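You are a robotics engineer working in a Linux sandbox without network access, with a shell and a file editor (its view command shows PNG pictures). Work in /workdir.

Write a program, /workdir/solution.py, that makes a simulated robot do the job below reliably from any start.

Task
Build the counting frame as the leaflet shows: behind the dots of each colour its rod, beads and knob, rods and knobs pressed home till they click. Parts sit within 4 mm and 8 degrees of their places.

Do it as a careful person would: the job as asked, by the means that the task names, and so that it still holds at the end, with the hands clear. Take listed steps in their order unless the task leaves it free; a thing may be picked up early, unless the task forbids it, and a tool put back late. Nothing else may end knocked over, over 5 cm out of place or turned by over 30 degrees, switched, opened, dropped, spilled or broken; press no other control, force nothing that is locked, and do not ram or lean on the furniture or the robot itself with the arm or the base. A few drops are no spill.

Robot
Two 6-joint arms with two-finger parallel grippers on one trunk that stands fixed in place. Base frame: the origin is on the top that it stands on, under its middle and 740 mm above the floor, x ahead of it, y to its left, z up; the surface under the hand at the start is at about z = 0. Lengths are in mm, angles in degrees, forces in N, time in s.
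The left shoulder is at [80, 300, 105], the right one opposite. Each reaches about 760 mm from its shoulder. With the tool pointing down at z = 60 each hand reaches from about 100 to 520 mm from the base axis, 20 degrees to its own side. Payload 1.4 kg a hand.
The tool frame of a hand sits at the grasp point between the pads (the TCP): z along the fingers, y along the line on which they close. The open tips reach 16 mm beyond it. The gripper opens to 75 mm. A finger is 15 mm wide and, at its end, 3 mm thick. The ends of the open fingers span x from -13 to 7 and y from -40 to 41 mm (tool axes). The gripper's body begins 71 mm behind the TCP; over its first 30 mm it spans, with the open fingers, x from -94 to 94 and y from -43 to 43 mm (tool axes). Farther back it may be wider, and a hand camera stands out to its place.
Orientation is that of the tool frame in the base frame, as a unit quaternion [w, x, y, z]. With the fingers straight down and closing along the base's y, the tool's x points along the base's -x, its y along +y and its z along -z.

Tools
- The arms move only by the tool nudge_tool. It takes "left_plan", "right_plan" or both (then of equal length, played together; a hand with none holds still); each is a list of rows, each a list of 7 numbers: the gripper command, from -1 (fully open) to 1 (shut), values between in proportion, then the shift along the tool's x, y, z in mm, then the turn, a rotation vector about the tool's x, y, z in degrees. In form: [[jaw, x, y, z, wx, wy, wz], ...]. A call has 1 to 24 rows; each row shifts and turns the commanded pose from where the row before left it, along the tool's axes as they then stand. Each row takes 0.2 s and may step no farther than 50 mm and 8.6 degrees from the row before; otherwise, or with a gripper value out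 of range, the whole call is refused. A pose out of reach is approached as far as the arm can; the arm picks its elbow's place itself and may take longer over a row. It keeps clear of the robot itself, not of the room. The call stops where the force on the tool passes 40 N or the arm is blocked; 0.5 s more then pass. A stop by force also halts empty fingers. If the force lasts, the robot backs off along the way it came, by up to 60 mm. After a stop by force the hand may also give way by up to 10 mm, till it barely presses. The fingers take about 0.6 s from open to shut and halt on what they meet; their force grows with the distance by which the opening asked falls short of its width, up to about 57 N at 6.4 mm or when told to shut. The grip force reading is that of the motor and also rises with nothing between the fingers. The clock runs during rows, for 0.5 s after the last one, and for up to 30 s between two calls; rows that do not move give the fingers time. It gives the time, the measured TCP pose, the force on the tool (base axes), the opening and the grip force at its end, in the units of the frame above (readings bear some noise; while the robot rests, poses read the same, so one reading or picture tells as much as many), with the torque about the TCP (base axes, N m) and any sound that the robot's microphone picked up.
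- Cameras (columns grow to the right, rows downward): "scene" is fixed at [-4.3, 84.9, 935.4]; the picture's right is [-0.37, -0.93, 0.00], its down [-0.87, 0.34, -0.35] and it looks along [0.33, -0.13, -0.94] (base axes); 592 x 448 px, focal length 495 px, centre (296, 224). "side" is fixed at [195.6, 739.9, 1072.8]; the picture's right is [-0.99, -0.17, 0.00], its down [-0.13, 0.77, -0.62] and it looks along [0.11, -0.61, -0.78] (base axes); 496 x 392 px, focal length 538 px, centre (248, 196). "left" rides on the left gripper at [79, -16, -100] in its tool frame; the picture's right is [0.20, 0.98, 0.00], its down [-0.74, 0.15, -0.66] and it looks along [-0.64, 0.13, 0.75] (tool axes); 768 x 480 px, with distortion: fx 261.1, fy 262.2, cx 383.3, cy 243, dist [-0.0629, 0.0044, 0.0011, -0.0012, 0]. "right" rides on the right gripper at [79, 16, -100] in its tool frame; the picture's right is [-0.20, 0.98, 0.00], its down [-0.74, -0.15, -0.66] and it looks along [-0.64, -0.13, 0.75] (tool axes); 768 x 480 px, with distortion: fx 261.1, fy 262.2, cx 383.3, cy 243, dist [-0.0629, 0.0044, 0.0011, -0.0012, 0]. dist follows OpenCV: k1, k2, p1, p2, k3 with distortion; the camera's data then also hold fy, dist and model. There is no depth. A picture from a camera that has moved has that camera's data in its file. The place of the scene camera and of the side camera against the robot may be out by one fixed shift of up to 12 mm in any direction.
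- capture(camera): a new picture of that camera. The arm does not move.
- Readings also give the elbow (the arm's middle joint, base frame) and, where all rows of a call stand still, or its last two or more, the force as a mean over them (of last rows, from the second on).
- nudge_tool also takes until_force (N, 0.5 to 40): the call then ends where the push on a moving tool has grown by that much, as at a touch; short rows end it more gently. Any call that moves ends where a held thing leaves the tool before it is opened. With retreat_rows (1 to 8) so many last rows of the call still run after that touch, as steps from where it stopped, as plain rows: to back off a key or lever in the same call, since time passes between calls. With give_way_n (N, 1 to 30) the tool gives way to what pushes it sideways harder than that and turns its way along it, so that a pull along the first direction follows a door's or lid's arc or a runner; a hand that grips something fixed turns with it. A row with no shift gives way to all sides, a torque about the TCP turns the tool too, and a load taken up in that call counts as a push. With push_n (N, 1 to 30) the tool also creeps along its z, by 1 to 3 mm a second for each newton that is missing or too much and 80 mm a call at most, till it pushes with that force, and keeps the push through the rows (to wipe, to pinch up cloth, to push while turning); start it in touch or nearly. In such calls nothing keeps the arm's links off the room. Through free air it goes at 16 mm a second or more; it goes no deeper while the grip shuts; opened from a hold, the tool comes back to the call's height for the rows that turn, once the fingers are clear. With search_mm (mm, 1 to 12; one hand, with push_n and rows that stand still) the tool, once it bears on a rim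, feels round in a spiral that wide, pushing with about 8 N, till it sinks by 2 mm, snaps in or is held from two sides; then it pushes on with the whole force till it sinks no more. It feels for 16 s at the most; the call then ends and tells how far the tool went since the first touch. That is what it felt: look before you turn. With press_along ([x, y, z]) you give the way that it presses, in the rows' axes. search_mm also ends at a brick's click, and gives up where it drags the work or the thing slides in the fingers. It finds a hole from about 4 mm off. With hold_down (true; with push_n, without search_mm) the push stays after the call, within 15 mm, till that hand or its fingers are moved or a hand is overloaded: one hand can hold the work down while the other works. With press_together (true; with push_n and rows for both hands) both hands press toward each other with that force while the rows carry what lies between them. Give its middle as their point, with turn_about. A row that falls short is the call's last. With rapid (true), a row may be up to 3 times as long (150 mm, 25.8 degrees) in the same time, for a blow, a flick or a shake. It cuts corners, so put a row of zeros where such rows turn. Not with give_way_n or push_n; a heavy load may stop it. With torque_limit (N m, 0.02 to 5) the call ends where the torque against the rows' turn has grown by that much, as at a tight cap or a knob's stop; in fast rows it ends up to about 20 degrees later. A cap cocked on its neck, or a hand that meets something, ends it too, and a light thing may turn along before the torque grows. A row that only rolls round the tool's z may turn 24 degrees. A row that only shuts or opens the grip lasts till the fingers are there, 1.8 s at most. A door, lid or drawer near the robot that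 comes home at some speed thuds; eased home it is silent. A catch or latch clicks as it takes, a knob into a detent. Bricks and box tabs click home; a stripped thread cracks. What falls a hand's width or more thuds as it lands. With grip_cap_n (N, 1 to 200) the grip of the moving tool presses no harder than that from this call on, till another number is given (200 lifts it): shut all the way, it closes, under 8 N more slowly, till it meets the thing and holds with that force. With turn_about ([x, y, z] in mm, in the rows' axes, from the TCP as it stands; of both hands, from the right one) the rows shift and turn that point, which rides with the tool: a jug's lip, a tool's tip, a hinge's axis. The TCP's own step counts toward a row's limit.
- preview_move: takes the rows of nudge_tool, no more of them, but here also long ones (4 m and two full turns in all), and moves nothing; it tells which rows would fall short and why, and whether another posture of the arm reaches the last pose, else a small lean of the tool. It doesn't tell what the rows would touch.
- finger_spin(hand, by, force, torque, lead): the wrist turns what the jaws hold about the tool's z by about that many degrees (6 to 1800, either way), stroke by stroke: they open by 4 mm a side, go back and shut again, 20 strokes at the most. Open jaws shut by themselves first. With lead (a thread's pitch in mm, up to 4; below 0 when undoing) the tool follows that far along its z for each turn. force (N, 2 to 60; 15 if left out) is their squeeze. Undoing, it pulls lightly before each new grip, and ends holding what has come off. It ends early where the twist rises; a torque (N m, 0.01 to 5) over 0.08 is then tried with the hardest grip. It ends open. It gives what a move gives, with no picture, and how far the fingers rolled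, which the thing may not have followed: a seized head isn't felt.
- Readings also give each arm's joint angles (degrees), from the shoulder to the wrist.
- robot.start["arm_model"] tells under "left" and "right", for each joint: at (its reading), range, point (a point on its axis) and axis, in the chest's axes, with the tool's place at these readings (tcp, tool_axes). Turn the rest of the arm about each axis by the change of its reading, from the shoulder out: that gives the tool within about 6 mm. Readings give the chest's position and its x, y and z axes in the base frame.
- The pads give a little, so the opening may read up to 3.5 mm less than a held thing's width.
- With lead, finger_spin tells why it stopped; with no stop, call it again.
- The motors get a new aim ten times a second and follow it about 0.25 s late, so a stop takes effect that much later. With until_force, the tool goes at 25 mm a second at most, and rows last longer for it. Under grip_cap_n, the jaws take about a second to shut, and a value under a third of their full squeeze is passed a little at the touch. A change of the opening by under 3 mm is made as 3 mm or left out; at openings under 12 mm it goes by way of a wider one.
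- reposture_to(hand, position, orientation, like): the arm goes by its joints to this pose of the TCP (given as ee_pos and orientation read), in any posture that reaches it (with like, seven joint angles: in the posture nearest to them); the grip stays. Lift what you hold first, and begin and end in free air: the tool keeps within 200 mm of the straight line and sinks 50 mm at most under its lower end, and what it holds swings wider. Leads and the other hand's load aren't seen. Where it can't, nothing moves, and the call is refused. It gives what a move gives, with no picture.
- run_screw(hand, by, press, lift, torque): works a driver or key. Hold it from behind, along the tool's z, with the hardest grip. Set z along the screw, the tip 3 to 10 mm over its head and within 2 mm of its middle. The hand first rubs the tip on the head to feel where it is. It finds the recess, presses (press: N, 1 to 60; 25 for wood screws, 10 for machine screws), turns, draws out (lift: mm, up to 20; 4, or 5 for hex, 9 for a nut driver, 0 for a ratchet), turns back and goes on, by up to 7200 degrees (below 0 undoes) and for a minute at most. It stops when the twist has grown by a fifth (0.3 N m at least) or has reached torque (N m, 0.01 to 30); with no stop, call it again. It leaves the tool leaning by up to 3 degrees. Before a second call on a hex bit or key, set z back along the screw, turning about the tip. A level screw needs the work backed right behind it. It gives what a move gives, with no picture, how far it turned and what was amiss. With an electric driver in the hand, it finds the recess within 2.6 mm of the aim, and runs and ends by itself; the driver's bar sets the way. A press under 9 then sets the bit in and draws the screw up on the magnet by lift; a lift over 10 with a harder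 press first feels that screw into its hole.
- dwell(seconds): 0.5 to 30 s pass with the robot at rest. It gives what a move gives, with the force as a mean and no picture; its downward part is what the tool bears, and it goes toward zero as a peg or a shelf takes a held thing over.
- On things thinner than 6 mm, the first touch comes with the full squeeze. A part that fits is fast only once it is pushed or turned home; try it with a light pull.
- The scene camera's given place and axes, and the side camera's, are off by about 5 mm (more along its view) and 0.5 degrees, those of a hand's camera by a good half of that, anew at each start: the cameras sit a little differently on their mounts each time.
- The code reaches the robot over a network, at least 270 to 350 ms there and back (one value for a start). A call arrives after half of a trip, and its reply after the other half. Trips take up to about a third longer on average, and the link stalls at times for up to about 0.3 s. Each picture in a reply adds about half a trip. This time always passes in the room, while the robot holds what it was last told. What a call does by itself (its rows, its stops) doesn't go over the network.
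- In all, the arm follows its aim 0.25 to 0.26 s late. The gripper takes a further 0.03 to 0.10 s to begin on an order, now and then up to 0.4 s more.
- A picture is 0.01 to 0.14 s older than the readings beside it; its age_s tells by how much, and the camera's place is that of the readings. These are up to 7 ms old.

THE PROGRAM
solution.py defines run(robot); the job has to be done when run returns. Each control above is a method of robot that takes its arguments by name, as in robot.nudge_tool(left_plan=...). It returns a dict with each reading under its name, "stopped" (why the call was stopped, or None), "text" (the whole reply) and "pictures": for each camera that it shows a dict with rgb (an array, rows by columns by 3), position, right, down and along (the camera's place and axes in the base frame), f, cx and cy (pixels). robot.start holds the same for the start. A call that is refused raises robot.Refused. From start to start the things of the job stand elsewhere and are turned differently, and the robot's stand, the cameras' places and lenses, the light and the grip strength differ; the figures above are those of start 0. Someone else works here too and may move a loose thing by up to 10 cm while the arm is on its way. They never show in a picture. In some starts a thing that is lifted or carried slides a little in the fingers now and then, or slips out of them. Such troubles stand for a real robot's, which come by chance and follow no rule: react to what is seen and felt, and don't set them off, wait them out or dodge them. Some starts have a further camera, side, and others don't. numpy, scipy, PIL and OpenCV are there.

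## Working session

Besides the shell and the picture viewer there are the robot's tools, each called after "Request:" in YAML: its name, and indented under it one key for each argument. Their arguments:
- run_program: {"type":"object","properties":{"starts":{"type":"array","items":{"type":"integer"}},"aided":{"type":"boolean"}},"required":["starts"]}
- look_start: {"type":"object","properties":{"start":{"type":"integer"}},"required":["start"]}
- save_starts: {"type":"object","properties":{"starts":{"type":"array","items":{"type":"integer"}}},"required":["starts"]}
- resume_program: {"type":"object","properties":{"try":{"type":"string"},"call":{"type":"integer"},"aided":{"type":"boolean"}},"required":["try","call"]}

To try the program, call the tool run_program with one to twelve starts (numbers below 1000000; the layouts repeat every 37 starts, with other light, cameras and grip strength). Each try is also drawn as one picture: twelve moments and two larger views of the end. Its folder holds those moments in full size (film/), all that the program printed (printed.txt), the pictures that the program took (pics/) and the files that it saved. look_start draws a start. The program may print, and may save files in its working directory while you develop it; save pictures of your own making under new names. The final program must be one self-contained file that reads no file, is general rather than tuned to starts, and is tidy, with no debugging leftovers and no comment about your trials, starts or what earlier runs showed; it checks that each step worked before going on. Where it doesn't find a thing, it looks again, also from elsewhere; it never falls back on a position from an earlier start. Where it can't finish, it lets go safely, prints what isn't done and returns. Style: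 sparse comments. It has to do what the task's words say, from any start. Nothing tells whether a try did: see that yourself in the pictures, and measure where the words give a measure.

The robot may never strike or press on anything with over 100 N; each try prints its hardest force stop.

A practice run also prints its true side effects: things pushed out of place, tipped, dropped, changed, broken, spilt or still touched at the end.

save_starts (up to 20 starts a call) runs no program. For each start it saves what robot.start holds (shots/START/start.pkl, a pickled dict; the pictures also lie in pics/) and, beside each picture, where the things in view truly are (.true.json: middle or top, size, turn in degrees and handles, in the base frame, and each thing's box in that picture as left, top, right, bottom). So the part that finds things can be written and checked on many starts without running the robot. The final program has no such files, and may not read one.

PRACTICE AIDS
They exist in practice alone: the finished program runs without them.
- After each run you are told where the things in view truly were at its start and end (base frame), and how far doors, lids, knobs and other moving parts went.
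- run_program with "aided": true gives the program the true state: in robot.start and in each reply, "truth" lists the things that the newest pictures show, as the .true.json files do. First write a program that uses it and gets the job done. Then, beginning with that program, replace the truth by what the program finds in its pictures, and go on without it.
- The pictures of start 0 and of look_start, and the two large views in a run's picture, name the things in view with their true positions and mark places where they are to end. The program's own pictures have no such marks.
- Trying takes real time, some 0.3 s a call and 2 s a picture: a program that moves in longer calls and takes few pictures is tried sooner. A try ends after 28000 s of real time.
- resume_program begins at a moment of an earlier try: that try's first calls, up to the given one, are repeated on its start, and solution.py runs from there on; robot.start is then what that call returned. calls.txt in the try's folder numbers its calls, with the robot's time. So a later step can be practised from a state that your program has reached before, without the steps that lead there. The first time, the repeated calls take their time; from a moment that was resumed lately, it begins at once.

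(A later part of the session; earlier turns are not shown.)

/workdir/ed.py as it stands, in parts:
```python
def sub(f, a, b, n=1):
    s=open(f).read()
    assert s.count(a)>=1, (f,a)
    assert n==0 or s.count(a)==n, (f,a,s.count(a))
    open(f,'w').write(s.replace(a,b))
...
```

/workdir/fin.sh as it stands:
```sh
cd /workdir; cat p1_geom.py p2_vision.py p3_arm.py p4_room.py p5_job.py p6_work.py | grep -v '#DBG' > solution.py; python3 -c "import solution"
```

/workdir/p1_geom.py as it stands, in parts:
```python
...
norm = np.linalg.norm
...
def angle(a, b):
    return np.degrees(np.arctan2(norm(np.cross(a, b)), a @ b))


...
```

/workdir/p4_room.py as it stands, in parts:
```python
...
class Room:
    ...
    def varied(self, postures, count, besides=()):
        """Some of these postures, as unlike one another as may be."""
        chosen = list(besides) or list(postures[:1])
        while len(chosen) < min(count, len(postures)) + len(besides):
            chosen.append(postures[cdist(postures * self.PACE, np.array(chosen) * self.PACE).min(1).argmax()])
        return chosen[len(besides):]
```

```bash
cd /workdir && grep -n "angle(" p*.py xd.py | head; grep -n "besides" p*.py; sed -n 140,460p p6_work.py
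```

```text
p1_geom.py:77:def angle(a, b):
p6_work.py:170:        print('  held', arm.held.place - origin, angle(axis, arm.held.T[:3, 2]))  #DBG
p6_work.py:204:        print('== UP', bead.name, grasp.arm.side, 'burden %.0f' % grasp.burden, bead.place, 'tip %.0f' % angle(bead.tipped, UP), 'left %.0f' % left, 'tilts', angle(grasp.R[:, 2], -UP), tilt, grasp.via.place, CALLS[-1][0])  #DBG
p6_work.py:380:            print('==', step.name, grasp.arm.side, 'burden %.0f tilt %.0f' % (grasp.burden, angle(grasp.R[:, 2], -UP)), 'via %s %s' % (grasp.via.place, grasp.rise) if grasp.via else '', CALLS[-1][0], grasp.part.place)  #DBG
p4_room.py:149:    def varied(self, postures, count, besides=()):
p4_room.py:151:        chosen = list(besides) or list(postures[:1])
p4_room.py:152:        while len(chosen) < min(count, len(postures)) + len(besides):
p4_room.py:154:        return chosen[len(besides):]
            if cap < 1.8:
                arm.grip(2 * BEAD_RADIUS - 0.7, 2, grip_cap_n=SQUEEZE)
            arm.grip(0, 1, grip_cap_n=cap)
            say(arm, '  cap %.1f' % cap)  #DBG
            sunk = 2 * BEAD_RADIUS - arm.width
            if sunk > 16 or SUNK[0] < sunk < SUNK[1] and 1.45 < arm.squeeze < 4.5:
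                break
            cap = float(np.clip(cap + 0.3 * (sunk <= SUNK[0]) - 0.3 * (sunk >= SUNK[1]), SQUEEZE, 3.4))
        if cap > SQUEEZE:
            arm.grip(0, 1, grip_cap_n=SQUEEZE)

    def pick(self, grasp):
        arm, part = grasp.arm, grasp.part
        self.use(arm)
        self.failed.append(grasp)
        self.reach_for(grasp)
        before = inv(arm.tool) @ part.T
        axis = unit(before[:3, 2] * [1, 0, 1])
        origin = apply(before, grip_height(part) * UP) * [1, 0, 1] - grip_height(part) * axis
        self.shut(arm, part)
        say(arm, 'shut %s' % before[:3, 3])  #DBG
        arm.held = part.at(pose(origin, np.c_[np.cross([0, 1, 0], axis), [0, 1, 0], axis]))
        arm.taken, arm.source = arm.held.T, arm.load
        if not arm.gripping:
            self.let_go(arm)
            raise Trouble("the fingers missed the %s" % part.name)
        self.room.loose.remove(part)
        arm.glide(shifted(arm.tool, 32 * part.T[:3, 2]), 5)
        self.sight_held(arm, arm.look())
        self.failed.pop()
        print('  held', arm.held.place - origin, angle(axis, arm.held.T[:3, 2]))  #DBG

    def let_go(self, arm):
        kind, arm.held = arm.held.kind, None
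        arm.grip(RELEASE[kind])

    def set_down(self, arm, spots):
        """Stand the held part on the easiest of these spots; one that sits high in the hand is let go just over it."""
        for fall in (0, 6, 12, 20):
            poses = np.array([pose(spot.place + fall * UP, turn(2, YAWS)) for spot in spots]).reshape(-1, 4, 4) @ inv(arm.held.T)
            burdens = self.room.burden(arm, np.stack([backed(poses, 10, 50), poses], 1), RELEASE[arm.held.kind], arm.held)
            if np.isfinite(burdens).any():
                goal = poses[burdens.argmin()]
                self.approach(arm, goal, [(10, 50)], [])
                arm.glide(shifted(goal, -UP), 4, False)
                self.let_go(arm)
                self.room.loose.append(spots[burdens.argmin() // len(YAWS)])
                return arm.glide(backed(goal, 10, 50))
        raise Trouble("no free spot for the %s" % arm.held.name)

    def stand_up(self, bead):
        """Take a bead that has tipped over across its bore, and let it go turned as far upright as may be."""
        bead.T = shifted(bead.T, (BEAD_RADIUS - bead.below) * UP)
        bores = bead.tipped @ attitude(YAWS, TILTS[:, None])
        tips = np.degrees(np.arccos(abs(bores @ attitude(0, TILTS)[:, 2].T).clip(0, 1)))
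        spots = [spot.at(shifted(spot.T, (BEAD_RADIUS - bead.below) * UP)) for spot in self.room.spots(bead)]
        options = []
        for arm in self.arms:
            taking = (self.pick_burdens(arm, bead) + (15 * bores[..., 1]) ** 2)[..., None] + (tips / 6) ** 2
            for spot in spots + [bead]:
                total = taking + self.pick_burdens(arm, spot).min(1) + 25 * (spot is bead)
                i, j, k = np.unravel_index(total.argmin(), total.shape)
                options.append((Grasp(total[i, j, k], arm, bead, attitude(YAWS[j], TILTS[i]), 0.0, spot), TILTS[k], tips[i, j, k]))
        grasp, tilt, left = min(options, key=lambda option: option[0].burden)
        print('== UP', bead.name, grasp.arm.side, 'burden %.0f' % grasp.burden, bead.place, 'tip %.0f' % angle(bead.tipped, UP), 'left %.0f' % left, 'tilts', angle(grasp.R[:, 2], -UP), tilt, grasp.via.place, CALLS[-1][0])  #DBG
        if np.isinf(grasp.burden):
            raise Trouble("the %s lies on its side out of reach" % bead.name)
        self.pick(grasp)
        grasp.arm.held.T = pose(grasp.arm.held.place, attitude(0, tilt).T)
        self.set_down(grasp.arm, [grasp.via])
        self.survey()

    def put_back(self, arm):
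        """Stand the held rod in its hole in the rack again."""
        rod, depth = arm.source, RACK_TOP - RACK_FLOOR
        mouth = pose(apply(rod.T, depth * UP), turn(2, heading(rod.T[:3, 0])))
        leans = LEAN["rod"] * np.array([1, 0.6, 0.3, 0])
        poses = arm.carrying(mouth @ pose([0, 0, 0], turn(1, leans)))
        burdens = self.room.burden(arm, np.stack([shifted(poses, 11 * UP), poses], 1), arm.width, arm.held)
        best = np.argmin(burdens - 8 * leans)
        print('  back burden', burdens, best)  #DBG
        self.approach(arm, poses[best], [(0, 24), (0, 16), (0, 11)], [])
        arm.clicked = False
        arm.glide(arm.carrying(self.slide_in(arm, rod, mouth, leans[best]) @ pose((3 - depth) * UP)), 2, False)
        print('  back', apply(inv(mouth), arm.load.tip))  #DBG
        self.let_go(arm)
        self.room.loose.append(rod)
        arm.glide(backed(arm.tool, 45, 25))

    def hover(self, arm, step, E, offset, lean=0.0):
        """Bring the held part to this offset from its entry E, which is sighted anew and returned."""
        for rise in (6, 0, 0, 0):
            arm.glide(arm.carrying(E @ pose(offset + rise * UP, turn(1, lean))))
            E = self.sight_entry(arm, step, E)
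            miss = apply(inv(E), arm.load.tip) - offset - rise * UP
            print('  hover', miss)  #DBG
            if not rise and norm(miss * [1, 1, 0.5]) < 2.2:
                break
        if norm(miss) > 6:
            raise Trouble("the %s cannot be held still over its place" % step.name)
        return E

    def thread(self, arm, step, E, depth):
        E = self.hover(arm, step, E, 6 * UP)
        for heights in ((4, -9), (-12,)):
            arm.inch(arm.held.tip, apply(E, np.outer(heights, UP)))
            miss = apply(inv(self.sight_entry(arm, step, E, 3)), arm.load.tip)
            print('  thread', miss)  #DBG
            aside = norm(miss[:2]) > (9 if miss[2] < -7.5 else 5.5)
            if miss[2] < -5 or aside:
                break
        if miss[2] > -5 or aside:
            raise Trouble("the %s does not go on its rod" % step.name)
        with contextlib.suppress(Trouble):
            arm.glide(arm.carrying(E @ pose(-depth * UP)), 3, False)
        say(arm, '  down %s' % (apply(inv(E), arm.load.tip) + depth * UP))  #DBG
        LOG(arm.look(), 'down')  #DBG

    def caught(self, arm, E, level):
        """Whether the held part has sunk into its opening. A rod that has may have swung in the fingers."""
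        held, miss = arm.held, apply(inv(E), arm.load.tip)
        if held.kind == "knob":
            return arm.clicked or miss[2] < level - 6 and norm(miss[:2]) < 7
        swung = pose([0, 0, 0], turn(1, np.degrees((miss[0] - np.clip(miss[0], -3.5, 3.5)) / norm(held.tip)))) @ held.T
        if arm.clicked or (inv(E) @ arm.tool @ swung)[2, 3] < level - 5 and abs(miss[1]) < 5:
            held.T = swung
            return True
        return False

    def slide_in(self, arm, step, E, lean):
        """Touch down leaning, short of the opening, slide on till the edge drops in, and straighten up.

        Returns the entry as the part has found it."""
        def missed(reach):
            entry_now = self.sight_entry(arm, step, E, reach, True)
            return entry_now, apply(inv(entry_now), arm.load.tip)

        bias, give = np.zeros(3), arm.give()
        for sweep in SWEEP * (1 if step.kind == "rod" else 0.5):
            start = bias + sweep + [-3.5, 0, 0]
            E = self.hover(arm, step, E, start + 6 * UP, lean)
            arm.inch(arm.held.tip, apply(E, [start + 3 * UP, start - 2.5 * UP]))
            if apply(inv(E), arm.load.tip)[2] > 0.5:
                print('  high', apply(inv(E), arm.load.tip)[2], give)  #DBG
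                arm.inch(arm.held.tip, apply(E, [start - (1 + 1.5 * give) * UP]))
            E, miss = missed(2)
            # One picture tells least along the line of sight; the height of a touch makes up for that.
            sight = E[:3, :3].T @ (arm.load.tip - apply(arm.tool, arm.lens()[:3, 3]))
            if miss[2] > bias[2]:
                bias = sight * miss[2] / sight[2]
            miss -= bias + sweep
            print('  touch', miss, 'level', bias[2], 'F', arm.reply[arm.side + '_force'])  #DBG
            if miss[0] < 3 and abs(miss[1]) < 3.2:
                stops = np.array([[0, 0, -0.5], [0, 0, -0.7], [0, 0, -1.2]]) * give
                stops[1:, :2] = [[max(miss[0], -1), 0], [7, 0]] - miss[:2]
                arm.inch(arm.held.tip, arm.load.tip + stops @ E[:3, :3].T)
                print('  slid', missed(2)[1] - bias, 'F', arm.reply[arm.side + '_force'])  #DBG
                arm.glide(arm.carrying(pose(arm.load.tip + E[:3, 0] - (4 + 1.5 * give) * UP, E[:3, :3])), 2, False)
                E, miss = missed(3)
                print('  END', step.kind, miss, 'F', arm.reply[arm.side + '_force'], end=' ')  #DBG
                if self.caught(arm, E, np.clip(bias[2], 0, 2.5)):
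                    print('IN')  #DBG
                    return pose(arm.load.tip, E[:3, :3]) @ pose((max(bias[2], 0) - miss[2]) * UP)
                print('--')  #DBG
                bias = sight * miss[2] / sight[2]
                miss -= bias
            bias *= min(1, 6 / max(norm(bias), 1))
            arm.glide(shifted(arm.tool, (7 - miss[2]) * UP), 3)
        raise Trouble("the %s does not find its way in" % step.name)

    def press(self, arm, seat):
        """Raise the push step by step, swaying a little against jamming, till the part clicks."""
        def aims(swings):
            return arm.as_read(arm.kin.inverse(arm.carrying(seat @ pose([0, 0, 0], rotation(swings)))))

        arm.glide(arm.carrying(seat), 2, False)
        push = arm.lead_for(arm.joints, -seat[:3, 2], arm.held.tip)
        for force, sway in ((8, 0), (14, 0), (20, 0), (20, 1.2), (26, 1), (26, 2), (33, 1), (33, 2)):
            if not arm.clicked:
                s = np.linspace(0, 1, 24 if sway else 8)[:, None]
                path = aims(sway * np.sin(np.pi * s) * np.c_[np.cos(15 * s), np.sin(15 * s), 0 * s]) + force * push
                with contextlib.suppress(Trouble):
                    arm.send(path + (arm.aim - path[0]) * (1 - ramp(s, -0.1, 0.6)))
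                say(arm, '  press %d %.1f' % (force, sway))  #DBG
        arm.send(np.linspace(arm.aim, aims(np.zeros(3)), 8))

    def press_home(self, arm, step, E, depth):
        for extra in (0, 4, 8):
            with contextlib.suppress(Trouble):
                self.press(arm, E @ pose(-(depth + extra) * UP))
            if arm.clicked:
                print('  home', apply(inv(E), arm.load.tip) + depth * UP)  #DBG
                return
            miss = apply(inv(self.sight_entry(arm, step, E, 3, True)), arm.load.tip)
            if not arm.gripping or miss[2] > -4 or norm(miss[:2]) > 9:
                raise Trouble("the %s is not in its place" % step.name)
        raise Trouble("the %s does not click" % step.name)

    def fit(self, arm, step):
        burden, yaw, depth = self.placing(arm, arm.held, step)
        if np.isinf(burden):
            raise Trouble("no room to fit the %s" % step.name)
        column = [part for part in self.room.fitted if part.colour == step.colour]
        E = pose(apply(self.room.board, entry(step)), turn(2, yaw))
        self.approach(arm, arm.carrying(E @ pose([0, 0, 0], turn(1, LEAN[step.kind]))),
                      [(55, 30), (30, 26), (0, 24), (0, 16), (0, 11)], column)
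        E, arm.clicked = self.sight_entry(arm, step, E, 5), False
        print('  fit burden %.0f yaw %.0f' % (burden, yaw), arm.joints)  #DBG
        try:
            if step.kind == "bead":
                self.thread(arm, step, E, depth)
            else:
                self.press_home(arm, step, self.slide_in(arm, step, E, LEAN[step.kind]), depth)
        except Trouble:
            if arm.gripping and not arm.clicked:
                arm.glide(shifted(arm.tool, max(E[2, 3] + 14 - arm.load.tip[2], 1) * UP), 3)
            if not arm.clicked and (arm.gripping or step.kind != "bead"):
                raise
        self.let_go(arm)
        if step.kind == "bead":
            arm.glide(shifted(arm.tool, np.clip(E[2, 3] + 25 - arm.tool[2, 3], 1, 30) * UP), 8)
        self.room.fitted.append(step)
        if step.kind == "bead" and self.unseated(arm, [step]):
            self.room.fitted.pop()
            raise Trouble("the %s is not on its rod" % step.name)

    # ------------------------------------------------------------ the whole job

    def do(self, step):
        for _ in range(6):
            if step in self.room.fitted:
                return
            for arm in self.arms:
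                if arm.held:
                    return self.fit(arm, step)
            parts = [part for part in self.room.loose if part.name == step.name]
            if parts and all(part.tipped is not None for part in parts):
                self.stand_up(parts[0])
                continue
            grasp = self.choose(step)
            print('==', step.name, grasp.arm.side, 'burden %.0f tilt %.0f' % (grasp.burden, angle(grasp.R[:, 2], -UP)), 'via %s %s' % (grasp.via.place, grasp.rise) if grasp.via else '', CALLS[-1][0], grasp.part.place)  #DBG
            self.pick(grasp)
            if grasp.via:
                self.set_down(grasp.arm, [grasp.via])
        raise Trouble("the %s cannot be brought to the board" % step.name)

    def empty_hands(self, step=None):
        """Put down what the hands hold, but for a rod that can still be fitted in this step."""
        for arm in self.arms:
            if not arm.held:
                if arm.opening == 0:
                    arm.grip(min(arm.width + 12, 75))
            elif not arm.gripping:
                self.let_go(arm)
            elif arm.held.kind != "rod":
                self.set_down(arm, self.room.spots(arm.held))
            elif not step or np.isinf(self.placing(arm, arm.held, step)[0]):
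                self.put_back(arm)

    def recover(self, step):
        """Put down what may sit badly in the hand, and find everything anew."""
        self.empty_hands(step)
        self.find_board()
        if not any(arm.held for arm in self.arms):
            arm = self.arms[int(self.room.board[1, 3] < 0)]
            lost = len(self.room.loose) + len(self.room.fitted) < len(self.steps)
            if lost and step.kind == "bead" and step not in self.room.fitted and not self.unseated(arm, [step]):
                self.room.fitted.append(step)
            self.survey()

    def insist(self, action, remedy):
        """Do something; after a trouble, apply the remedy and try again."""
        for tries in range(TRIES):
            try:
                if tries:
                    remedy()
                return action()
            except Trouble as trouble:
                print("TROUBLE", trouble, CALLS[-1][0], len(LOGS))  #DBG
                if tries == TRIES - 1:
                    raise
                print("Trying again:", trouble)

    def find_site(self):
        self.room.right = spot_wall(self.find_board(), self.room.board)
        self.calibrate(False)

    def build(self):
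        self.insist(self.fold_arms, lambda: None)
        self.insist(self.find_site, lambda: None)
        self.insist(self.survey, self.find_board)
        self.insist(lambda: self.calibrate(True), self.find_board)
        for step in self.steps:
            self.insist(lambda: self.do(step), lambda: self.recover(step))

    def finish(self):
        """Leave the hands empty and clear, and tell what isn't done."""
        for _ in range(2):
            with contextlib.suppress(Trouble):
                self.empty_hands()
        for arm in self.arms:
            with contextlib.suppress(Trouble):
                self.park(arm)
        missing = [step.name for step in self.steps if step not in self.room.fitted]
        print("Not done: " + ", ".join(missing) if missing else "The counting frame is built.")


def run(robot):
    job = Job(robot)
    try:
        job.build()
    except Trouble as trouble:
        print("Giving up:", trouble)
    except Exception:  #DBG
        import traceback; show(traceback.format_exc()[-900:])  #DBG
    pickle.dump(LOGS, open('log.pkl', 'wb'))  #DBG
    pickle.dump(CALLS, open('calls.pkl', 'wb'))  #DBG
    job.finish()
```

```bash
cd /workdir && sed -n 72,84p p1_geom.py; sed -n 135,156p p4_room.py; grep -n "varied(" p*.py; sed -n 1,40p xd.py; sed -n 310,320p solution.py; sed -n 1334p solution.py
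```

```text
    """The smallest rotation that takes direction a to direction b."""
    c = np.cross(a, b)
    return rotation(unit(c) * np.degrees(np.arctan2(norm(c), a @ b)))


def angle(a, b):
    return np.degrees(np.arctan2(norm(np.cross(a, b)), a @ b))


def heading(v):
    return np.degrees(np.arctan2(v[..., 1], v[..., 0]))


        """Free postures from which the hand's camera has these points well in view. level: as at work."""
        middle = np.mean(points, 0)
        q = self.random.uniform([-30, -35, 40, 35, -55, -100], [30, 60, 130, 80, 55, 100], (40000, 6))
        q[:, 0] += heading(middle - arm.kin.foot)
        T = arm.kin.forward(q)
        cameras = T @ arm.lens()
        sights = (np.array(points)[:, None] - cameras[:, :3, 3])
        x, y, z = np.einsum("nji,pnj->ipn", cameras[:, :3, :3], sights)
        distance = norm(sights.mean(0), axis=1)
        good = (((abs(x) < 1.1 * z) & (y > -0.8 * z) & (y < 0.15 * z)).all(0) & (-sights.mean(0)[:, 2] > steep * distance)
                & (distance > reach[0]) & (distance < reach[1]) & (T[:, 2, 3] > self.floor + 30) & (arm.room(q) > 8))
        q = q[good & (abs(T[:, 2, 1]) < (0.2 if level else 0.7))][:200]
        return q[self.clearance(arm, q, 75, arm.held) > 20] if len(q) else q

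    def varied(self, postures, count, besides=()):
        """Some of these postures, as unlike one another as may be."""
        chosen = list(besides) or list(postures[:1])
        while len(chosen) < min(count, len(postures)) + len(besides):
            chosen.append(postures[cdist(postures * self.PACE, np.array(chosen) * self.PACE).min(1).argmax()])
        return chosen[len(besides):]
p4_room.py:149:    def varied(self, postures, count, besides=()):
p5_job.py:122:        for q in self.room.varied(self.room.lookouts(arm, points, reach, steep, level), count):
import pickle  #DBG
np.set_printoptions(precision=1, suppress=True, linewidth=200)  #DBG
LOGS, CALLS = [], []  #DBG
def LOG(view, tag, what=None, **more):  #DBG
    LOGS.append(dict(tag=tag, time=CALLS[-1][0], png=cv2.imencode('.png', view.raw[..., ::-1])[1].tobytes(), T=view.T, focal=view.focal, middle=view.middle, dist=view.dist, truth=Spy.truth, held=getattr(view, 'note', None) and view.note['arm'].held and view.note['arm'].held.T, tool=getattr(view, 'note', {}).get('tool'), width=getattr(view, 'note', {}).get('width'), more=more, what=what and (what[0].kind, what[0].colour, what[1].T)))  #DBG
def extra(r):  #DBG
    return [l for l in r.get('text', '').split('\n') if l and not l.startswith(('stops so far', 'head pan', 'left_', 'right_', 'chest', 'time_s', 'left joints', 'right joints'))]  #DBG
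def say(a, tag):  #DBG
    r = a.reply  #DBG
    print(tag, 'p', a.tool[:3, 3], 'F', r[a.side + '_force'], 'w', a.width, 'g', r[a.side + '_grasp_force'])  #DBG
OUT = open('debug.txt', 'a') if __name__ not in ('solution', '__main__', 'dbg') else None  #DBG
show = print  #DBG
def print(*a, **k):  #DBG
    show(*a, **k, file=OUT, flush=True)  #DBG
    if OUT and str(a[0]).startswith(('TROUBLE', 'Not done')) and 'purpose' not in str(a): show(*[str(x)[:90] for x in a])  #DBG
class Spy:  #DBG
    truth = None  #DBG
    def __init__(self, robot): self.r = robot  #DBG
    def __getattr__(self, k): return getattr(self.r, k)  #DBG
    def capture(self, **k):  #DBG
        r = self.r.capture(**k); Spy.truth = r.get('truth'); return r  #DBG

def finger_at(z):
    return [np.interp(-z, -FINGER[:, 0], FINGER[:, i]) for i in (1, 2, 3)]


def finger_outline(width, eye):
    out = []
    z = np.arange(11.0, -44, -2)
    back, inner, outer = finger_at(z)
    for side in (-1, 1):
        way = np.tile([0.0, side, 0], (len(z), 1))
                stray = (lambda p: p.place[1] > left + 50) if step.kind == "knob" else (lambda p: False)
```

```bash
cd /workdir && grep -n "finger_outline" p*.py; python3 - <<'E'
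from ed import *
sub('p1_geom.py', '''def angle(a, b):
    return np.degrees(np.arctan2(norm(np.cross(a, b)), a @ b))


''', '', 1)
open('xd.py','a').write('''def angle(a, b):  #DBG
    return np.degrees(np.arctan2(norm(np.cross(a, b)), a @ b))  #DBG
''')
sub('p4_room.py','''    def varied(self, postures, count, besides=()):
        """Some of these postures, as unlike one another as may be."""
        chosen = list(besides) or list(postures[:1])
        while len(chosen) < min(count, len(postures)) + len(besides):
            chosen.append(postures[cdist(postures * self.PACE, np.array(chosen) * self.PACE).min(1).argmax()])
        return chosen[len(besides):]''','''    def varied(self, postures, count):
        """Some of these postures, as unlike one another as may be."""
        chosen = list(postures[:1])
        while len(chosen) < min(count, len(postures)):
            chosen.append(postures[cdist(postures * self.PACE, np.array(chosen) * self.PACE).min(1).argmax()])
        return chosen''',1)
sub('p6_work.py','TILTS[k], tips[i, j, k]))','TILTS[k]))',1)
sub('p6_work.py','grasp, tilt, left = min','grasp, tilt = min',1)
sub('p6_work.py'," 'left %.0f' % left,","",1)
E
tail -c 300 xd.py; sh mk.sh; sh fin.sh; python3 lint.py; sed -n 1,330p solution.py
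```

```text
p2_vision.py:149:def finger_outline(width, eye):
p3_arm.py:236:        outline = functools.partial(finger_outline, self.width)
(self, robot): self.r = robot  #DBG
    def __getattr__(self, k): return getattr(self.r, k)  #DBG
    def capture(self, **k):  #DBG
        r = self.r.capture(**k); Spy.truth = r.get('truth'); return r  #DBG
def angle(a, b):  #DBG
    return np.degrees(np.arctan2(norm(np.cross(a, b)), a @ b))  #DBG
unused globals ['run']
unused finger_outline 311 {'eye'}
unused lambda 1330 {'p'}
attrs never read set()
1789 print("Trying again:", trouble)
1812 print("Not done: " + ", ".join(missing) if missing else "The counting frame is built.")
1820 print("Giving up:", trouble)
import collections
import contextlib
import copy
import functools
import itertools

import cv2
import numpy as np
from scipy.ndimage import maximum_filter1d
from scipy.optimize import least_squares
from scipy.sparse.csgraph import dijkstra
from scipy.spatial.distance import cdist
from scipy.spatial.transform import Rotation

inv = np.linalg.inv
norm = np.linalg.norm
UP = np.array([0.0, 0.0, 1.0])
DOWNWARD = np.diag([-1.0, 1.0, -1.0])


# ---------------------------------------------------------------- geometry

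def unit(v):
    return v / np.maximum(norm(v, axis=-1, keepdims=True), 1e-9)


def ramp(x, a, b):
    return np.clip((x - a) / (b - a), 0, 1)


def turn(axis, degrees):
    a = np.radians(degrees)
    R = np.zeros(np.shape(a) + (3, 3))
    i, j = (axis + 1) % 3, (axis + 2) % 3
    R[..., axis, axis] = 1
    R[..., i, i] = R[..., j, j] = np.cos(a)
    R[..., j, i] = np.sin(a)
    R[..., i, j] = -np.sin(a)
    return R


def rotation(vector):
    return Rotation.from_rotvec(vector, degrees=True).as_matrix()


def rotvec(R):
    return Rotation.from_matrix(R).as_rotvec(degrees=True)


def pose(p, R=np.eye(3)):
    p = np.asarray(p, float)
    T = np.zeros(np.broadcast_shapes(p.shape[:-1], R.shape[:-2]) + (4, 4))
    T[..., :3, :3] = R
    T[..., :3, 3] = p
    T[..., 3, 3] = 1
    return T


def twist(T):
    return np.r_[T[:3, 3], rotvec(T[:3, :3])]


def apply(T, P):
    return np.asarray(P, float) @ T[:3, :3].T + T[:3, 3]


def shifted(T, by):
    return pose(T[..., :3, 3] + by, T[..., :3, :3])


def align(a, b):
    """The smallest rotation that takes direction a to direction b."""
    c = np.cross(a, b)
    return rotation(unit(c) * np.degrees(np.arctan2(norm(c), a @ b)))


def heading(v):
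    return np.degrees(np.arctan2(v[..., 1], v[..., 0]))


def box_gap(out):
    """Signed distance to a box, from how far a point lies beyond its faces."""
    return norm(np.maximum(out, 0), axis=-1) + np.minimum(out.max(-1), 0)


def attitude(yaw, tilt):
    """Tool axes with level jaws, the fingers tilted from straight down toward the yaw."""
    return turn(2, yaw) @ turn(1, -np.asarray(tilt, float)) @ DOWNWARD


class Kinematics:
    """Closed-form model of one arm. Joints: heading, shoulder, elbow, wrist pitch, wrist lean, roll."""
    LOW = np.array([-145.0, -88, 37, -88, -88, -118])
    HIGH = np.array([145.0, 118, 175, 88, 88, 118])

    def __init__(self, model, chest):
        T, points = np.eye(4), []
        for at, to, p, axis in zip(model["at"], (0, 0, 0, 90, 90, 90, 0), model["point"], model["axis"]):
            points.append(apply(T, p) + chest)
            R = rotation(unit(np.array(axis, float)) * (to - at))
            T = T @ pose(p - R @ p, R)
        foot, shoulder, _, elbow, wrist, lean, roll = points
        self.shoulder = shoulder - [foot[0], shoulder[1], 0]
        self.foot = foot * [1, 1, 0]
        centre = np.array([roll[0], foot[1], lean[2]])
        self.links = np.array([elbow - shoulder, wrist - elbow, centre - wrist]) * [1, 0, 1]
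        self.centre = DOWNWARD @ (centre - apply(T, model["tcp"]) - chest) * [1, 0, 1]

    def chain(self, q):
        """Tool pose, the places of shoulder, elbow, wrist and wrist centre, and the wrist's axes."""
        q = np.asarray(q, float)
        Z = turn(2, q[..., 0])
        points = [self.foot + Z @ self.shoulder]
        for link, pitch in zip(self.links, np.moveaxis(np.cumsum(q[..., 1:4], -1) - [0, 90, 180], -1, 0)):
            wrist = Z @ turn(1, pitch)
            points.append(points[-1] + wrist @ link)
        R = wrist @ turn(0, q[..., 4]) @ turn(2, q[..., 5]) @ DOWNWARD
        return pose(points[-1] - R @ self.centre, R), np.stack(points, -2), wrist

    def forward(self, q):
        return self.chain(q)[0]

    def inverse(self, T):
        """Joints for a tool pose; nan where the arm is too short."""
        R = T[..., :3, :3]
        centre = T[..., :3, 3] + R @ self.centre - self.foot
        yaw = heading(centre)
        back = turn(2, -yaw)
        M = back @ R @ DOWNWARD
        pitch = np.degrees(np.arctan2(M[..., 0, 2], M[..., 2, 2]))
        lean = np.degrees(np.arcsin(np.clip(-M[..., 1, 2], -1, 1)))
        roll = np.degrees(np.arctan2(M[..., 1, 0], M[..., 1, 1]))
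        w = (back @ centre[..., None])[..., 0] - turn(1, pitch) @ self.links[2] - self.shoulder
        a, b = norm(self.links[:2], axis=1)
        d = np.hypot(w[..., 0], w[..., 2])
        with np.errstate(invalid="ignore", divide="ignore"):
            upper = np.arctan2(w[..., 0], w[..., 2]) - np.arccos((a * a + d * d - b * b) / (2 * a * d))
            fore = upper + np.arccos((d * d - a * a - b * b) / (2 * a * b))
        rest = np.degrees(np.arctan2(self.links[:2, 0], self.links[:2, 2]))
        q2, q23 = np.degrees(upper) - rest[0], np.degrees(fore) - rest[1] + 90
        return np.stack([yaw, q2, q23 - q2, pitch + 180 - q23, lean, roll], -1)

    def room(self, q):
        """Degrees to the nearest joint limit, or to where the wrist would pass over the arm's foot."""
        ahead = self.chain(q * [0, 1, 1, 1, 1, 1])[1][..., 3:, 0] - self.foot[0]
        return np.nan_to_num(np.concatenate([q - self.LOW, self.HIGH - q, (ahead - 45) / 3], -1), nan=-99).min(-1)

    def loads(self, q):
        """Gravity's torque on each joint (N m)."""
        T, P, wrist = self.chain(q)
        middles = np.concatenate([(P[..., :3, :] + P[..., 1:, :]) / 2, (T @ [-42, 0, -120, 1])[..., None, :3]], -2)
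        weights = np.array([1.5, 1.0, 0.45, 0.9])[:, None] * UP * -0.0098
        out = np.zeros(np.shape(q))
        for j in range(4):
            moment = np.cross(middles[..., j:, :] - P[..., j, None, :], weights[j:]).sum(-2)
            out[..., j + 1] = (moment * wrist[..., int(j < 3)]).sum(-1)
        return out

    def jacobian(self, q, point):
        """Millimetres per degree of each joint, of a point given in the tool's frame."""
        q = q[..., None, :]
        return (self.forward(q + 0.01 * np.eye(6)) - self.forward(q))[..., :3, :] @ np.r_[point, 1] * 100


# ---------------------------------------------------------------- the parts (mm)

COLOURS = ("red", "yellow", "green", "blue")
BASE_HALF, BASE_TOP = np.array([145.0, 55.0]), 36.0
HOLE_RADIUS, HOLE_DEPTH = 6.3, 17.7
DOT_RADIUS, DOT_STEP, DOT_ROW = 4.7, 13.2, -37.0
ROD_RADIUS, PEG_RADIUS, PEG_LENGTH = 6.0, 4.0, 11.0
BEAD_RADIUS, BEAD_CORE, BEAD_HEIGHT = 22.5, 10.0, 34.0
KNOB_RADIUS = 14.6
TRAY_HALF, TRAY_FLOOR, TRAY_TOP, TRAY_WALL = np.array([154.0, 100.0]), 5.0, 22.0, 6.0
RACK_FLOOR, RACK_TOP, RACK_HALF = 9.0, 35.0, 21.0


def socket(colour):
    return np.array([70.0 * COLOURS.index(colour) - 105, 7, BASE_TOP])


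def beads_for(colour):
    return COLOURS.index(colour) + 1


def rod_length(colour):
    return 22 + BEAD_HEIGHT * beads_for(colour) + PEG_LENGTH


def dots(colour):
    n = beads_for(colour)
    return np.array([[socket(colour)[0] + (i - (n - 1) / 2) * DOT_STEP, DOT_ROW, BASE_TOP] for i in range(n)])


def lattice(*axes):
    """All combinations of values; each axis is given as (reach, step)."""
    values = [np.arange(-round(reach / step), round(reach / step) + 1) * step for reach, step in axes]
    return np.array(list(itertools.product(*values)), float)


def spokes(n):
    a = np.arange(n) * 2 * np.pi / n
    return np.stack([np.cos(a), np.sin(a), 0 * a], 1)


# An outline is a list of (kind of pixel inside, points, outward normals), as seen from an eye.

def disc_outline(kind, centre, radius, n):
    return [(kind, centre + radius * spokes(n), spokes(n))]


def round_outline(kind, eye, radius, half_height, core=0.0, power=2.0, n=60):
    """A turned body whose profile is a superellipse of this power, set out from the axis by core."""
    across, dual = spokes(n) @ align(UP, unit(-eye)).T, power / (power - 1)
    axes, distance = np.array([radius - core, half_height]), max(norm(eye), 2 * radius)
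    lean = np.full((n, 1), radius / distance)
    for _ in range(3):
        N = across * np.sqrt(1 - lean ** 2) + unit(eye) * lean
        u = np.c_[norm(N[:, :2], axis=1), abs(N[:, 2])] * axes
        u = (u / norm(u, dual, axis=1, keepdims=True)) ** (dual - 1) * axes
        P = (core + u[:, :1]) * unit(N * [1, 1, 0]) + u[:, 1:] * np.sign(N[:, 2:]) * UP
        lean = (P * N).sum(1, keepdims=True) / distance
    return [(kind, P, N)]


def bead_outline(colour, eye):
    return round_outline(colour, eye, BEAD_RADIUS, BEAD_HEIGHT / 2, BEAD_CORE)


def knob_outline(colour, eye):
    """Its glossy rim mirrors the ground, so a knob looks smaller than it is, the more so the darker its colour."""
    return round_outline(colour, eye, *[KNOB_RADIUS - (1.2 if colour == "blue" else 0.6)] * 2, power=2.5, n=48)


def held_outline(part, width, eye):
    """A bead or knob between the fingers. The side toward the palm lies in deep shade, and a bead is squashed."""
    if part.kind == "knob":
        (_, P, N), = round_outline(part.colour, eye, KNOB_RADIUS, KNOB_RADIUS + 0.8, power=2.5, n=72)
    else:
        (_, P, N), = part.outline(eye)
        P = P * [1, min((width + 2) / (2 * BEAD_RADIUS), 1), 1]
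    shade = N[:, 0] > 0.3
    return [(part.colour, P[~shade], N[~shade]), ("dark", P[shade], N[shade])]


def tube_outline(kind, eye, foot, radius, low, high, ends, step=2.5):
    flat = (eye - foot) * [1, 1, 0]
    toward, s = unit(flat), min(radius / max(norm(flat), 1e-6), 1.0)
    heights = np.arange(low + 1.5, high - 1, step)[:, None] * UP
    out = []
    for side in (-1, 1):
        N = toward * s + side * np.sqrt(1 - s * s) * np.cross(UP, toward)
        out.append((kind, foot + radius * N + heights, np.tile(N, (len(heights), 1))))
    for z, way in ends:
        ring = spokes(12) @ turn(2, heading(toward)).T
        N = ring[(ring @ toward) * (1 if (eye[2] - foot[2] - z) * way < 0 else -1) > 0.4]
        out.append((kind, foot + z * UP + radius * N, N))
    return out


def peg_outline(colour, eye, top=np.zeros(3)):
    neck = top - PEG_LENGTH * UP
    arc = spokes(16)[np.arange(-3, 4)] @ turn(2, heading(eye - top)).T
    above = eye[2] > neck[2]
    rim = (colour, neck + PEG_RADIUS * arc, UP - arc) if above else (colour, neck + ROD_RADIUS * arc, UP + 0 * arc)
    return tube_outline("wood", eye, top, PEG_RADIUS, -PEG_LENGTH, -1, [(-1, 1)], 1.5) + [rim, rim]


def rod_outline(colour, eye, foot=np.zeros(3), low=0.0, high=None):
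    """A rod with its foot at this place, of whose shaft only the stretch from low to high shows."""
    length = rod_length(colour)
    return (tube_outline(colour, eye, foot, ROD_RADIUS, low, high or length - PEG_LENGTH, [(low, -1)] * 2)
            + peg_outline(colour, eye, foot + length * UP))


def box_outline(eye, half, top, corner):
    out = []
    for axis, side in itertools.product((0, 1), (-1, 1)):
        along = np.arange(corner - half[1 - axis], half[1 - axis] - corner + 1, 4.0)
        P = np.zeros((len(along), 3))
        P[:, 1 - axis], P[:, axis] = along, side * half[axis]
        P[:, 2] = 0 if eye[axis] * side > half[axis] else top
        out.append(("wood", P, np.tile(side * np.eye(3)[axis], (len(P), 1))))
    return out


def tray_outline(eye):
    return box_outline(eye, TRAY_HALF, TRAY_TOP, 16)


def board_outline(eye, fitted=()):
    out = box_outline(eye, BASE_HALF, BASE_TOP, 5)
    for colour in COLOURS:
        if all(part.colour != colour for part in fitted):
            out += disc_outline("hole", socket(colour), HOLE_RADIUS, 16)
        for dot in dots(colour):
            out += disc_outline(colour, dot, DOT_RADIUS, 8)
    return out


# A finger, level by level: z, the x of its slanting back, its inner and its outer y from the pad.
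FINGER = np.array([[14, -6, 0.6, 2.5], [0, -17, 0.2, 4.9], [-13.7, -27, 0.7, 7.3], [-43, -58, 3, 19.8],
                   [-55, -80, 3.5, 24.6], [-68, -94, 3.5, 24.6]])
FINGER_FRONT = 7.0


def finger_at(z):
    return [np.interp(-z, -FINGER[:, 0], FINGER[:, i]) for i in (1, 2, 3)]


def finger_outline(width, eye):
    out = []
    z = np.arange(11.0, -44, -2)
    back, inner, outer = finger_at(z)
    for side in (-1, 1):
        way = np.tile([0.0, side, 0], (len(z), 1))
        out.append(("dark", np.c_[0 * z + FINGER_FRONT, side * (width / 2 + outer), z], way))
        out.append(("dark", np.c_[back, side * (width / 2 + inner), z][z > -30], -way[z > -30]))
        out.append(("dark", np.tile([FINGER_FRONT, side * (width / 2 + 1.4), 13.7], (4, 1)), np.tile(UP, (4, 1))))
    return out


def hand_hulls(width):
    hulls = [np.array(list(itertools.product((-94, 7), (-62, 62), (-62, -99))), float)]
    for side, i in itertools.product((-1, 1), range(len(FINGER) - 1)):
        hulls.append(np.array([[x, side * (width / 2 + y), z] for z, back, inner, outer in FINGER[i:i + 2]
                               for x in (back, FINGER_FRONT) for y in (inner, outer)]))
    return hulls
```

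```bash
cd /workdir && mkdir -p bak/b55 && cp p*.py xd.py solution.py bak/b55/
```

```text
(no output)
```

Request:
run_program:
  starts: [23,35,36,37,38,39]

```text
start 23: the simulator could not run this start; take another

start 35: the program ran to its end; ended at 1858 s after 712 calls; force stops 0; side effects: none; picture: runs/055_start35/film.png
truly, at the start (base frame, mm): counting frame base middle [376.0, -22.0, 18.0], turned -63.0 degrees; red dough bead middle [397.0, 297.0, 22.0], turned 92.0 degrees; yellow dough bead middle [207.0, -267.0, 22.0], turned 137.0 degrees; yellow dough bead middle [251.0, 291.0, 22.0], turned -80.0 degrees; green dough bead middle [324.0, 291.0, 22.0], turned -174.0 degrees; green dough bead middle [472.0, 297.0, 22.0], turned -33.0 degrees; green dough bead middle [211.0, -346.0, 22.0], turned 106.0 degrees; blue dough bead middle [249.0, 208.0, 22.0], turned -127.0 degrees; blue dough bead middle [327.0, 208.0, 22.0], turned 14.0 degrees; blue dough bead middle [471.0, 216.0, 22.0], turned 155.0 degrees; blue dough bead middle [398.0, 214.0, 22.0], turned -64.0 degrees; red rod middle [419.0, -333.0, 43.0], turned -89.0 degrees; red knob middle [282.0, -348.0, 20.0], turned -90.0 degrees; yellow rod middle [420.0, -236.0, 60.0], turned -91.0 degrees; yellow knob middle [350.0, -268.0, 20.0], turned -90.0 degrees; green rod middle [419.0, -380.0, 77.0], turned -91.0 degrees
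truly, at the end (base frame, mm): counting frame base middle [376.0, -22.0, 18.0], turned -63.0 degrees; red dough bead middle [334.0, 76.0, 53.0], turned -45.0 degrees; yellow dough bead middle [368.0, 13.0, 53.0], turned -165.0 degrees; yellow dough bead middle [367.0, 13.0, 87.0], turned -158.0 degrees; green dough bead middle [398.0, -49.0, 87.0], turned 145.0 degrees; green dough bead middle [398.0, -50.0, 121.0], turned -86.0 degrees; green dough bead middle [399.0, -51.0, 53.0], turned -173.0 degrees; blue dough bead middle [431.0, -111.0, 53.0], turned -123.0 degrees; blue dough bead middle [430.0, -113.0, 87.0], turned 26.0 degrees; blue dough bead middle [431.0, -112.0, 155.0], turned 84.0 degrees; blue dough bead middle [431.0, -112.0, 121.0], turned -159.0 degrees; red knob middle [335.0, 75.0, 89.0], turned -40.0 degrees; yellow knob middle [367.0, 12.0, 123.0], turned -51.0 degrees; green rod middle [399.0, -50.0, 86.0], turned -12.0 degrees; green knob middle [399.0, -50.0, 157.0], turned -61.0 degrees; blue knob middle [430.0, -112.0, 191.0], turned -49.0 degrees
Trying again: the red rod is not where it was
The counting frame is built.

start 36: the program ran to its end; ended at 1732 s after 681 calls; force stops 0; side effects: none; picture: runs/055_start36/film.png
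truly, at the start (base frame, mm): counting frame base middle [254.0, -126.0, 18.0], turned -60.0 degrees; red dough bead middle [415.0, 189.0, 22.0], turned 90.0 degrees; yellow dough bead middle [265.0, -366.0, 22.0], turned 132.0 degrees; yellow dough bead middle [268.0, 187.0, 22.0], turned -82.0 degrees; green dough bead middle [342.0, 185.0, 22.0], turned -176.0 degrees; green dough bead middle [490.0, 186.0, 22.0], turned -35.0 degrees; green dough bead middle [262.0, -445.0, 22.0], turned 101.0 degrees; blue dough bead middle [264.0, 104.0, 22.0], turned -129.0 degrees; blue dough bead middle [343.0, 102.0, 22.0], turned 12.0 degrees; blue dough bead middle [487.0, 105.0, 22.0], turned 153.0 degrees; blue dough bead middle [413.0, 106.0, 22.0], turned -66.0 degrees; red rod middle [472.0, -448.0, 43.0], turned -95.0 degrees; red knob middle [334.0, -452.0, 20.0], turned -95.0 degrees; yellow rod middle [480.0, -352.0, 60.0], turned -95.0 degrees; yellow knob middle [407.0, -378.0, 20.0], turned -95.0 degrees; green rod middle [468.0, -496.0, 77.0], turned -95.0 degrees
truly, at the end (base frame, mm): counting frame base middle [254.0, -126.0, 18.0], turned -60.0 degrees; red dough bead middle [208.0, -30.0, 53.0], turned -56.0 degrees; yellow dough bead middle [244.0, -91.0, 53.0], turned -105.0 degrees; yellow dough bead middle [243.0, -92.0, 87.0], turned -150.0 degrees; green dough bead middle [279.0, -152.0, 87.0], turned 137.0 degrees; green dough bead middle [277.0, -153.0, 121.0], turned -85.0 degrees; green dough bead middle [277.0, -152.0, 53.0], turned -148.0 degrees; blue dough bead middle [312.0, -214.0, 87.0], turned -105.0 degrees; blue dough bead middle [313.0, -213.0, 53.0], turned -13.0 degrees; blue dough bead middle [313.0, -213.0, 155.0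], turned 125.0 degrees; blue dough bead middle [312.0, -214.0, 121.0], turned -86.0 degrees; red rod middle [208.0, -31.0, 52.0], turned 3.0 degrees; red knob middle [208.0, -31.0, 89.0], turned -44.0 degrees; yellow rod middle [243.0, -92.0, 69.0], turned -3.0 degrees; yellow knob middle [243.0, -92.0, 123.0], turned -33.0 degrees; green rod middle [278.0, -153.0, 86.0], turned -17.0 degrees
Trying again: the green bead is not where it was
The counting frame is built.

start 37: the program ran to its end; ended at 1679 s after 631 calls; force stops 0; side effects: none; picture: runs/055_start37/film.png
truly, at the start (base frame, mm): counting frame base middle [341.0, -7.0, 18.0], turned -156.0 degrees; red dough bead middle [396.0, 277.0, 22.0], turned 92.0 degrees; yellow dough bead middle [270.0, -212.0, 22.0], turned 137.0 degrees; yellow dough bead middle [249.0, 270.0, 22.0], turned -80.0 degrees; green dough bead middle [323.0, 271.0, 22.0], turned -174.0 degrees; green dough bead middle [471.0, 277.0, 22.0], turned -33.0 degrees; green dough bead middle [274.0, -290.0, 22.0], turned 106.0 degrees; blue dough bead middle [248.0, 187.0, 22.0], turned -127.0 degrees; blue dough bead middle [326.0, 188.0, 22.0], turned 14.0 degrees; blue dough bead middle [470.0, 196.0, 22.0], turned 155.0 degrees; blue dough bead middle [397.0, 194.0, 22.0], turned -64.0 degrees; red rod middle [483.0, -276.0, 43.0], turned -90.0 degrees; red knob middle [346.0, -292.0, 20.0], turned -90.0 degrees; yellow rod middle [483.0, -180.0, 60.0], turned -90.0 degrees; yellow knob middle [413.0, -212.0, 20.0], turned -90.0 degrees; green rod middle [483.0, -324.0, 77.0], turned -90.0 degrees
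truly, at the end (base frame, mm): counting frame base middle [341.0, -7.0, 18.0], turned -156.0 degrees; red dough bead middle [439.0, 29.0, 53.0], turned 83.0 degrees; yellow dough bead middle [375.0, 0.0, 53.0], turned 167.0 degrees; yellow dough bead middle [376.0, 1.0, 87.0], turned -100.0 degrees; green dough bead middle [311.0, -27.0, 121.0], turned 124.0 degrees; green dough bead middle [311.0, -27.0, 53.0], turned -102.0 degrees; green dough bead middle [311.0, -27.0, 87.0], turned 48.0 degrees; blue dough bead middle [247.0, -55.0, 155.0], turned 172.0 degrees; blue dough bead middle [248.0, -55.0, 53.0], turned -24.0 degrees; blue dough bead middle [247.0, -55.0, 87.0], turned 104.0 degrees; blue dough bead middle [248.0, -56.0, 121.0], turned -106.0 degrees; red rod middle [440.0, 29.0, 52.0], turned -1.0 degrees; red knob middle [440.0, 29.0, 89.0], turned -30.0 degrees; yellow rod middle [376.0, 1.0, 69.0], turned -98.0 degrees; yellow knob middle [376.0, 1.0, 123.0], turned -51.0 degrees; green rod middle [312.0, -27.0, 86.0], turned -85.0 degrees
Trying again: the green bead is not where it was
The counting frame is built.

start 38: the program ran to its end; ended at 1712 s after 670 calls; force stops 0; side effects: none; picture: runs/055_start38/film.png
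truly, at the start (base frame, mm): counting frame base middle [303.0, -15.0, 18.0], turned 178.0 degrees; red dough bead middle [402.0, 251.0, 22.0], turned 81.0 degrees; yellow dough bead middle [241.0, -227.0, 22.0], turned 150.0 degrees; yellow dough bead middle [257.0, 271.0, 22.0], turned -91.0 degrees; green dough bead middle [329.0, 258.0, 22.0], turned 175.0 degrees; green dough bead middle [476.0, 238.0, 22.0], turned -44.0 degrees; green dough bead middle [263.0, -303.0, 22.0], turned 119.0 degrees; blue dough bead middle [240.0, 190.0, 22.0], turned -138.0 degrees; blue dough bead middle [317.0, 176.0, 22.0], turned 3.0 degrees; blue dough bead middle [460.0, 157.0, 22.0], turned 144.0 degrees; blue dough bead middle [388.0, 169.0, 22.0], turned -75.0 degrees; red rod middle [463.0, -240.0, 43.0], turned -77.0 degrees; red knob middle [333.0, -287.0, 20.0], turned -77.0 degrees; yellow rod middle [441.0, -146.0, 60.0], turned -77.0 degrees; yellow knob middle [380.0, -194.0, 20.0], turned -77.0 degrees; green rod middle [474.0, -287.0, 77.0], turned -77.0 degrees
truly, at the end (base frame, mm): counting frame base middle [303.0, -15.0, 18.0], turned 178.0 degrees; red dough bead middle [409.0, -27.0, 53.0], turned 13.0 degrees; yellow dough bead middle [338.0, -24.0, 53.0], turned 162.0 degrees; yellow dough bead middle [338.0, -23.0, 87.0], turned -129.0 degrees; green dough bead middle [268.0, -20.0, 53.0], turned 112.0 degrees; green dough bead middle [268.0, -21.0, 121.0], turned -64.0 degrees; green dough bead middle [267.0, -22.0, 87.0], turned 138.0 degrees; blue dough bead middle [198.0, -18.0, 155.0], turned 164.0 degrees; blue dough bead middle [198.0, -19.0, 121.0], turned -40.0 degrees; blue dough bead middle [197.0, -18.0, 87.0], turned 113.0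 degrees; blue dough bead middle [198.0, -19.0, 53.0], turned -112.0 degrees; red knob middle [408.0, -26.0, 89.0], turned -38.0 degrees; yellow knob middle [338.0, -24.0, 123.0], turned -57.0 degrees; green knob middle [268.0, -21.0, 157.0], turned -49.0 degrees; blue knob middle [198.0, -18.0, 191.0], turned -25.0 degrees; red dropper stem middle [464.0, 413.0, 56.0], turned -90.0 degrees
Trying again: the green knob is not where it was
The counting frame is built.

start 39: the program ran to its end; ended at 1635 s after 665 calls; force stops 0; side effects: none; picture: runs/055_start39/film.png
truly, at the start (base frame, mm): counting frame base middle [263.0, -59.0, 18.0], turned 164.0 degrees; red dough bead middle [370.0, 247.0, 22.0], turned 86.0 degrees; yellow dough bead middle [264.0, -256.0, 22.0], turned 130.0 degrees; yellow dough bead middle [224.0, 254.0, 22.0], turned -86.0 degrees; green dough bead middle [297.0, 247.0, 22.0], turned -180.0 degrees; green dough bead middle [445.0, 239.0, 22.0], turned -39.0 degrees; green dough bead middle [259.0, -335.0, 22.0], turned 99.0 degrees; blue dough bead middle [214.0, 172.0, 22.0], turned -133.0 degrees; blue dough bead middle [292.0, 164.0, 22.0], turned 8.0 degrees; blue dough bead middle [436.0, 158.0, 22.0], turned 149.0 degrees; blue dough bead middle [363.0, 164.0, 22.0], turned -70.0 degrees; red rod middle [468.0, -344.0, 43.0], turned -97.0 degrees; red knob middle [330.0, -344.0, 20.0], turned -97.0 degrees; yellow rod middle [479.0, -249.0, 60.0], turned -97.0 degrees; yellow knob middle [406.0, -273.0, 20.0], turned -97.0 degrees; green rod middle [462.0, -392.0, 77.0], turned -97.0 degrees
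truly, at the end (base frame, mm): counting frame base middle [263.0, -59.0, 18.0], turned 164.0 degrees; red dough bead middle [362.0, -93.0, 53.0], turned -55.0 degrees; yellow dough bead middle [296.0, -75.0, 53.0], turned 151.0 degrees; yellow dough bead middle [295.0, -74.0, 87.0], turned -146.0 degrees; green dough bead middle [228.0, -57.0, 53.0], turned 141.0 degrees; green dough bead middle [227.0, -56.0, 121.0], turned -128.0 degrees; green dough bead middle [228.0, -55.0, 87.0], turned -169.0 degrees; blue dough bead middle [160.0, -38.0, 155.0], turned 143.0 degrees; blue dough bead middle [160.0, -36.0, 53.0], turned -24.0 degrees; blue dough bead middle [160.0, -38.0, 87.0], turned 103.0 degrees; blue dough bead middle [160.0, -38.0, 121.0], turned -107.0 degrees; red rod middle [362.0, -94.0, 52.0], turned -58.0 degrees; red knob middle [362.0, -94.0, 89.0], turned -46.0 degrees; yellow rod middle [295.0, -75.0, 69.0], turned -66.0 degrees; yellow knob middle [295.0, -75.0, 123.0], turned -56.0 degrees; green rod middle [227.0, -56.0, 86.0], turned 53.0 degrees
The counting frame is built.
```

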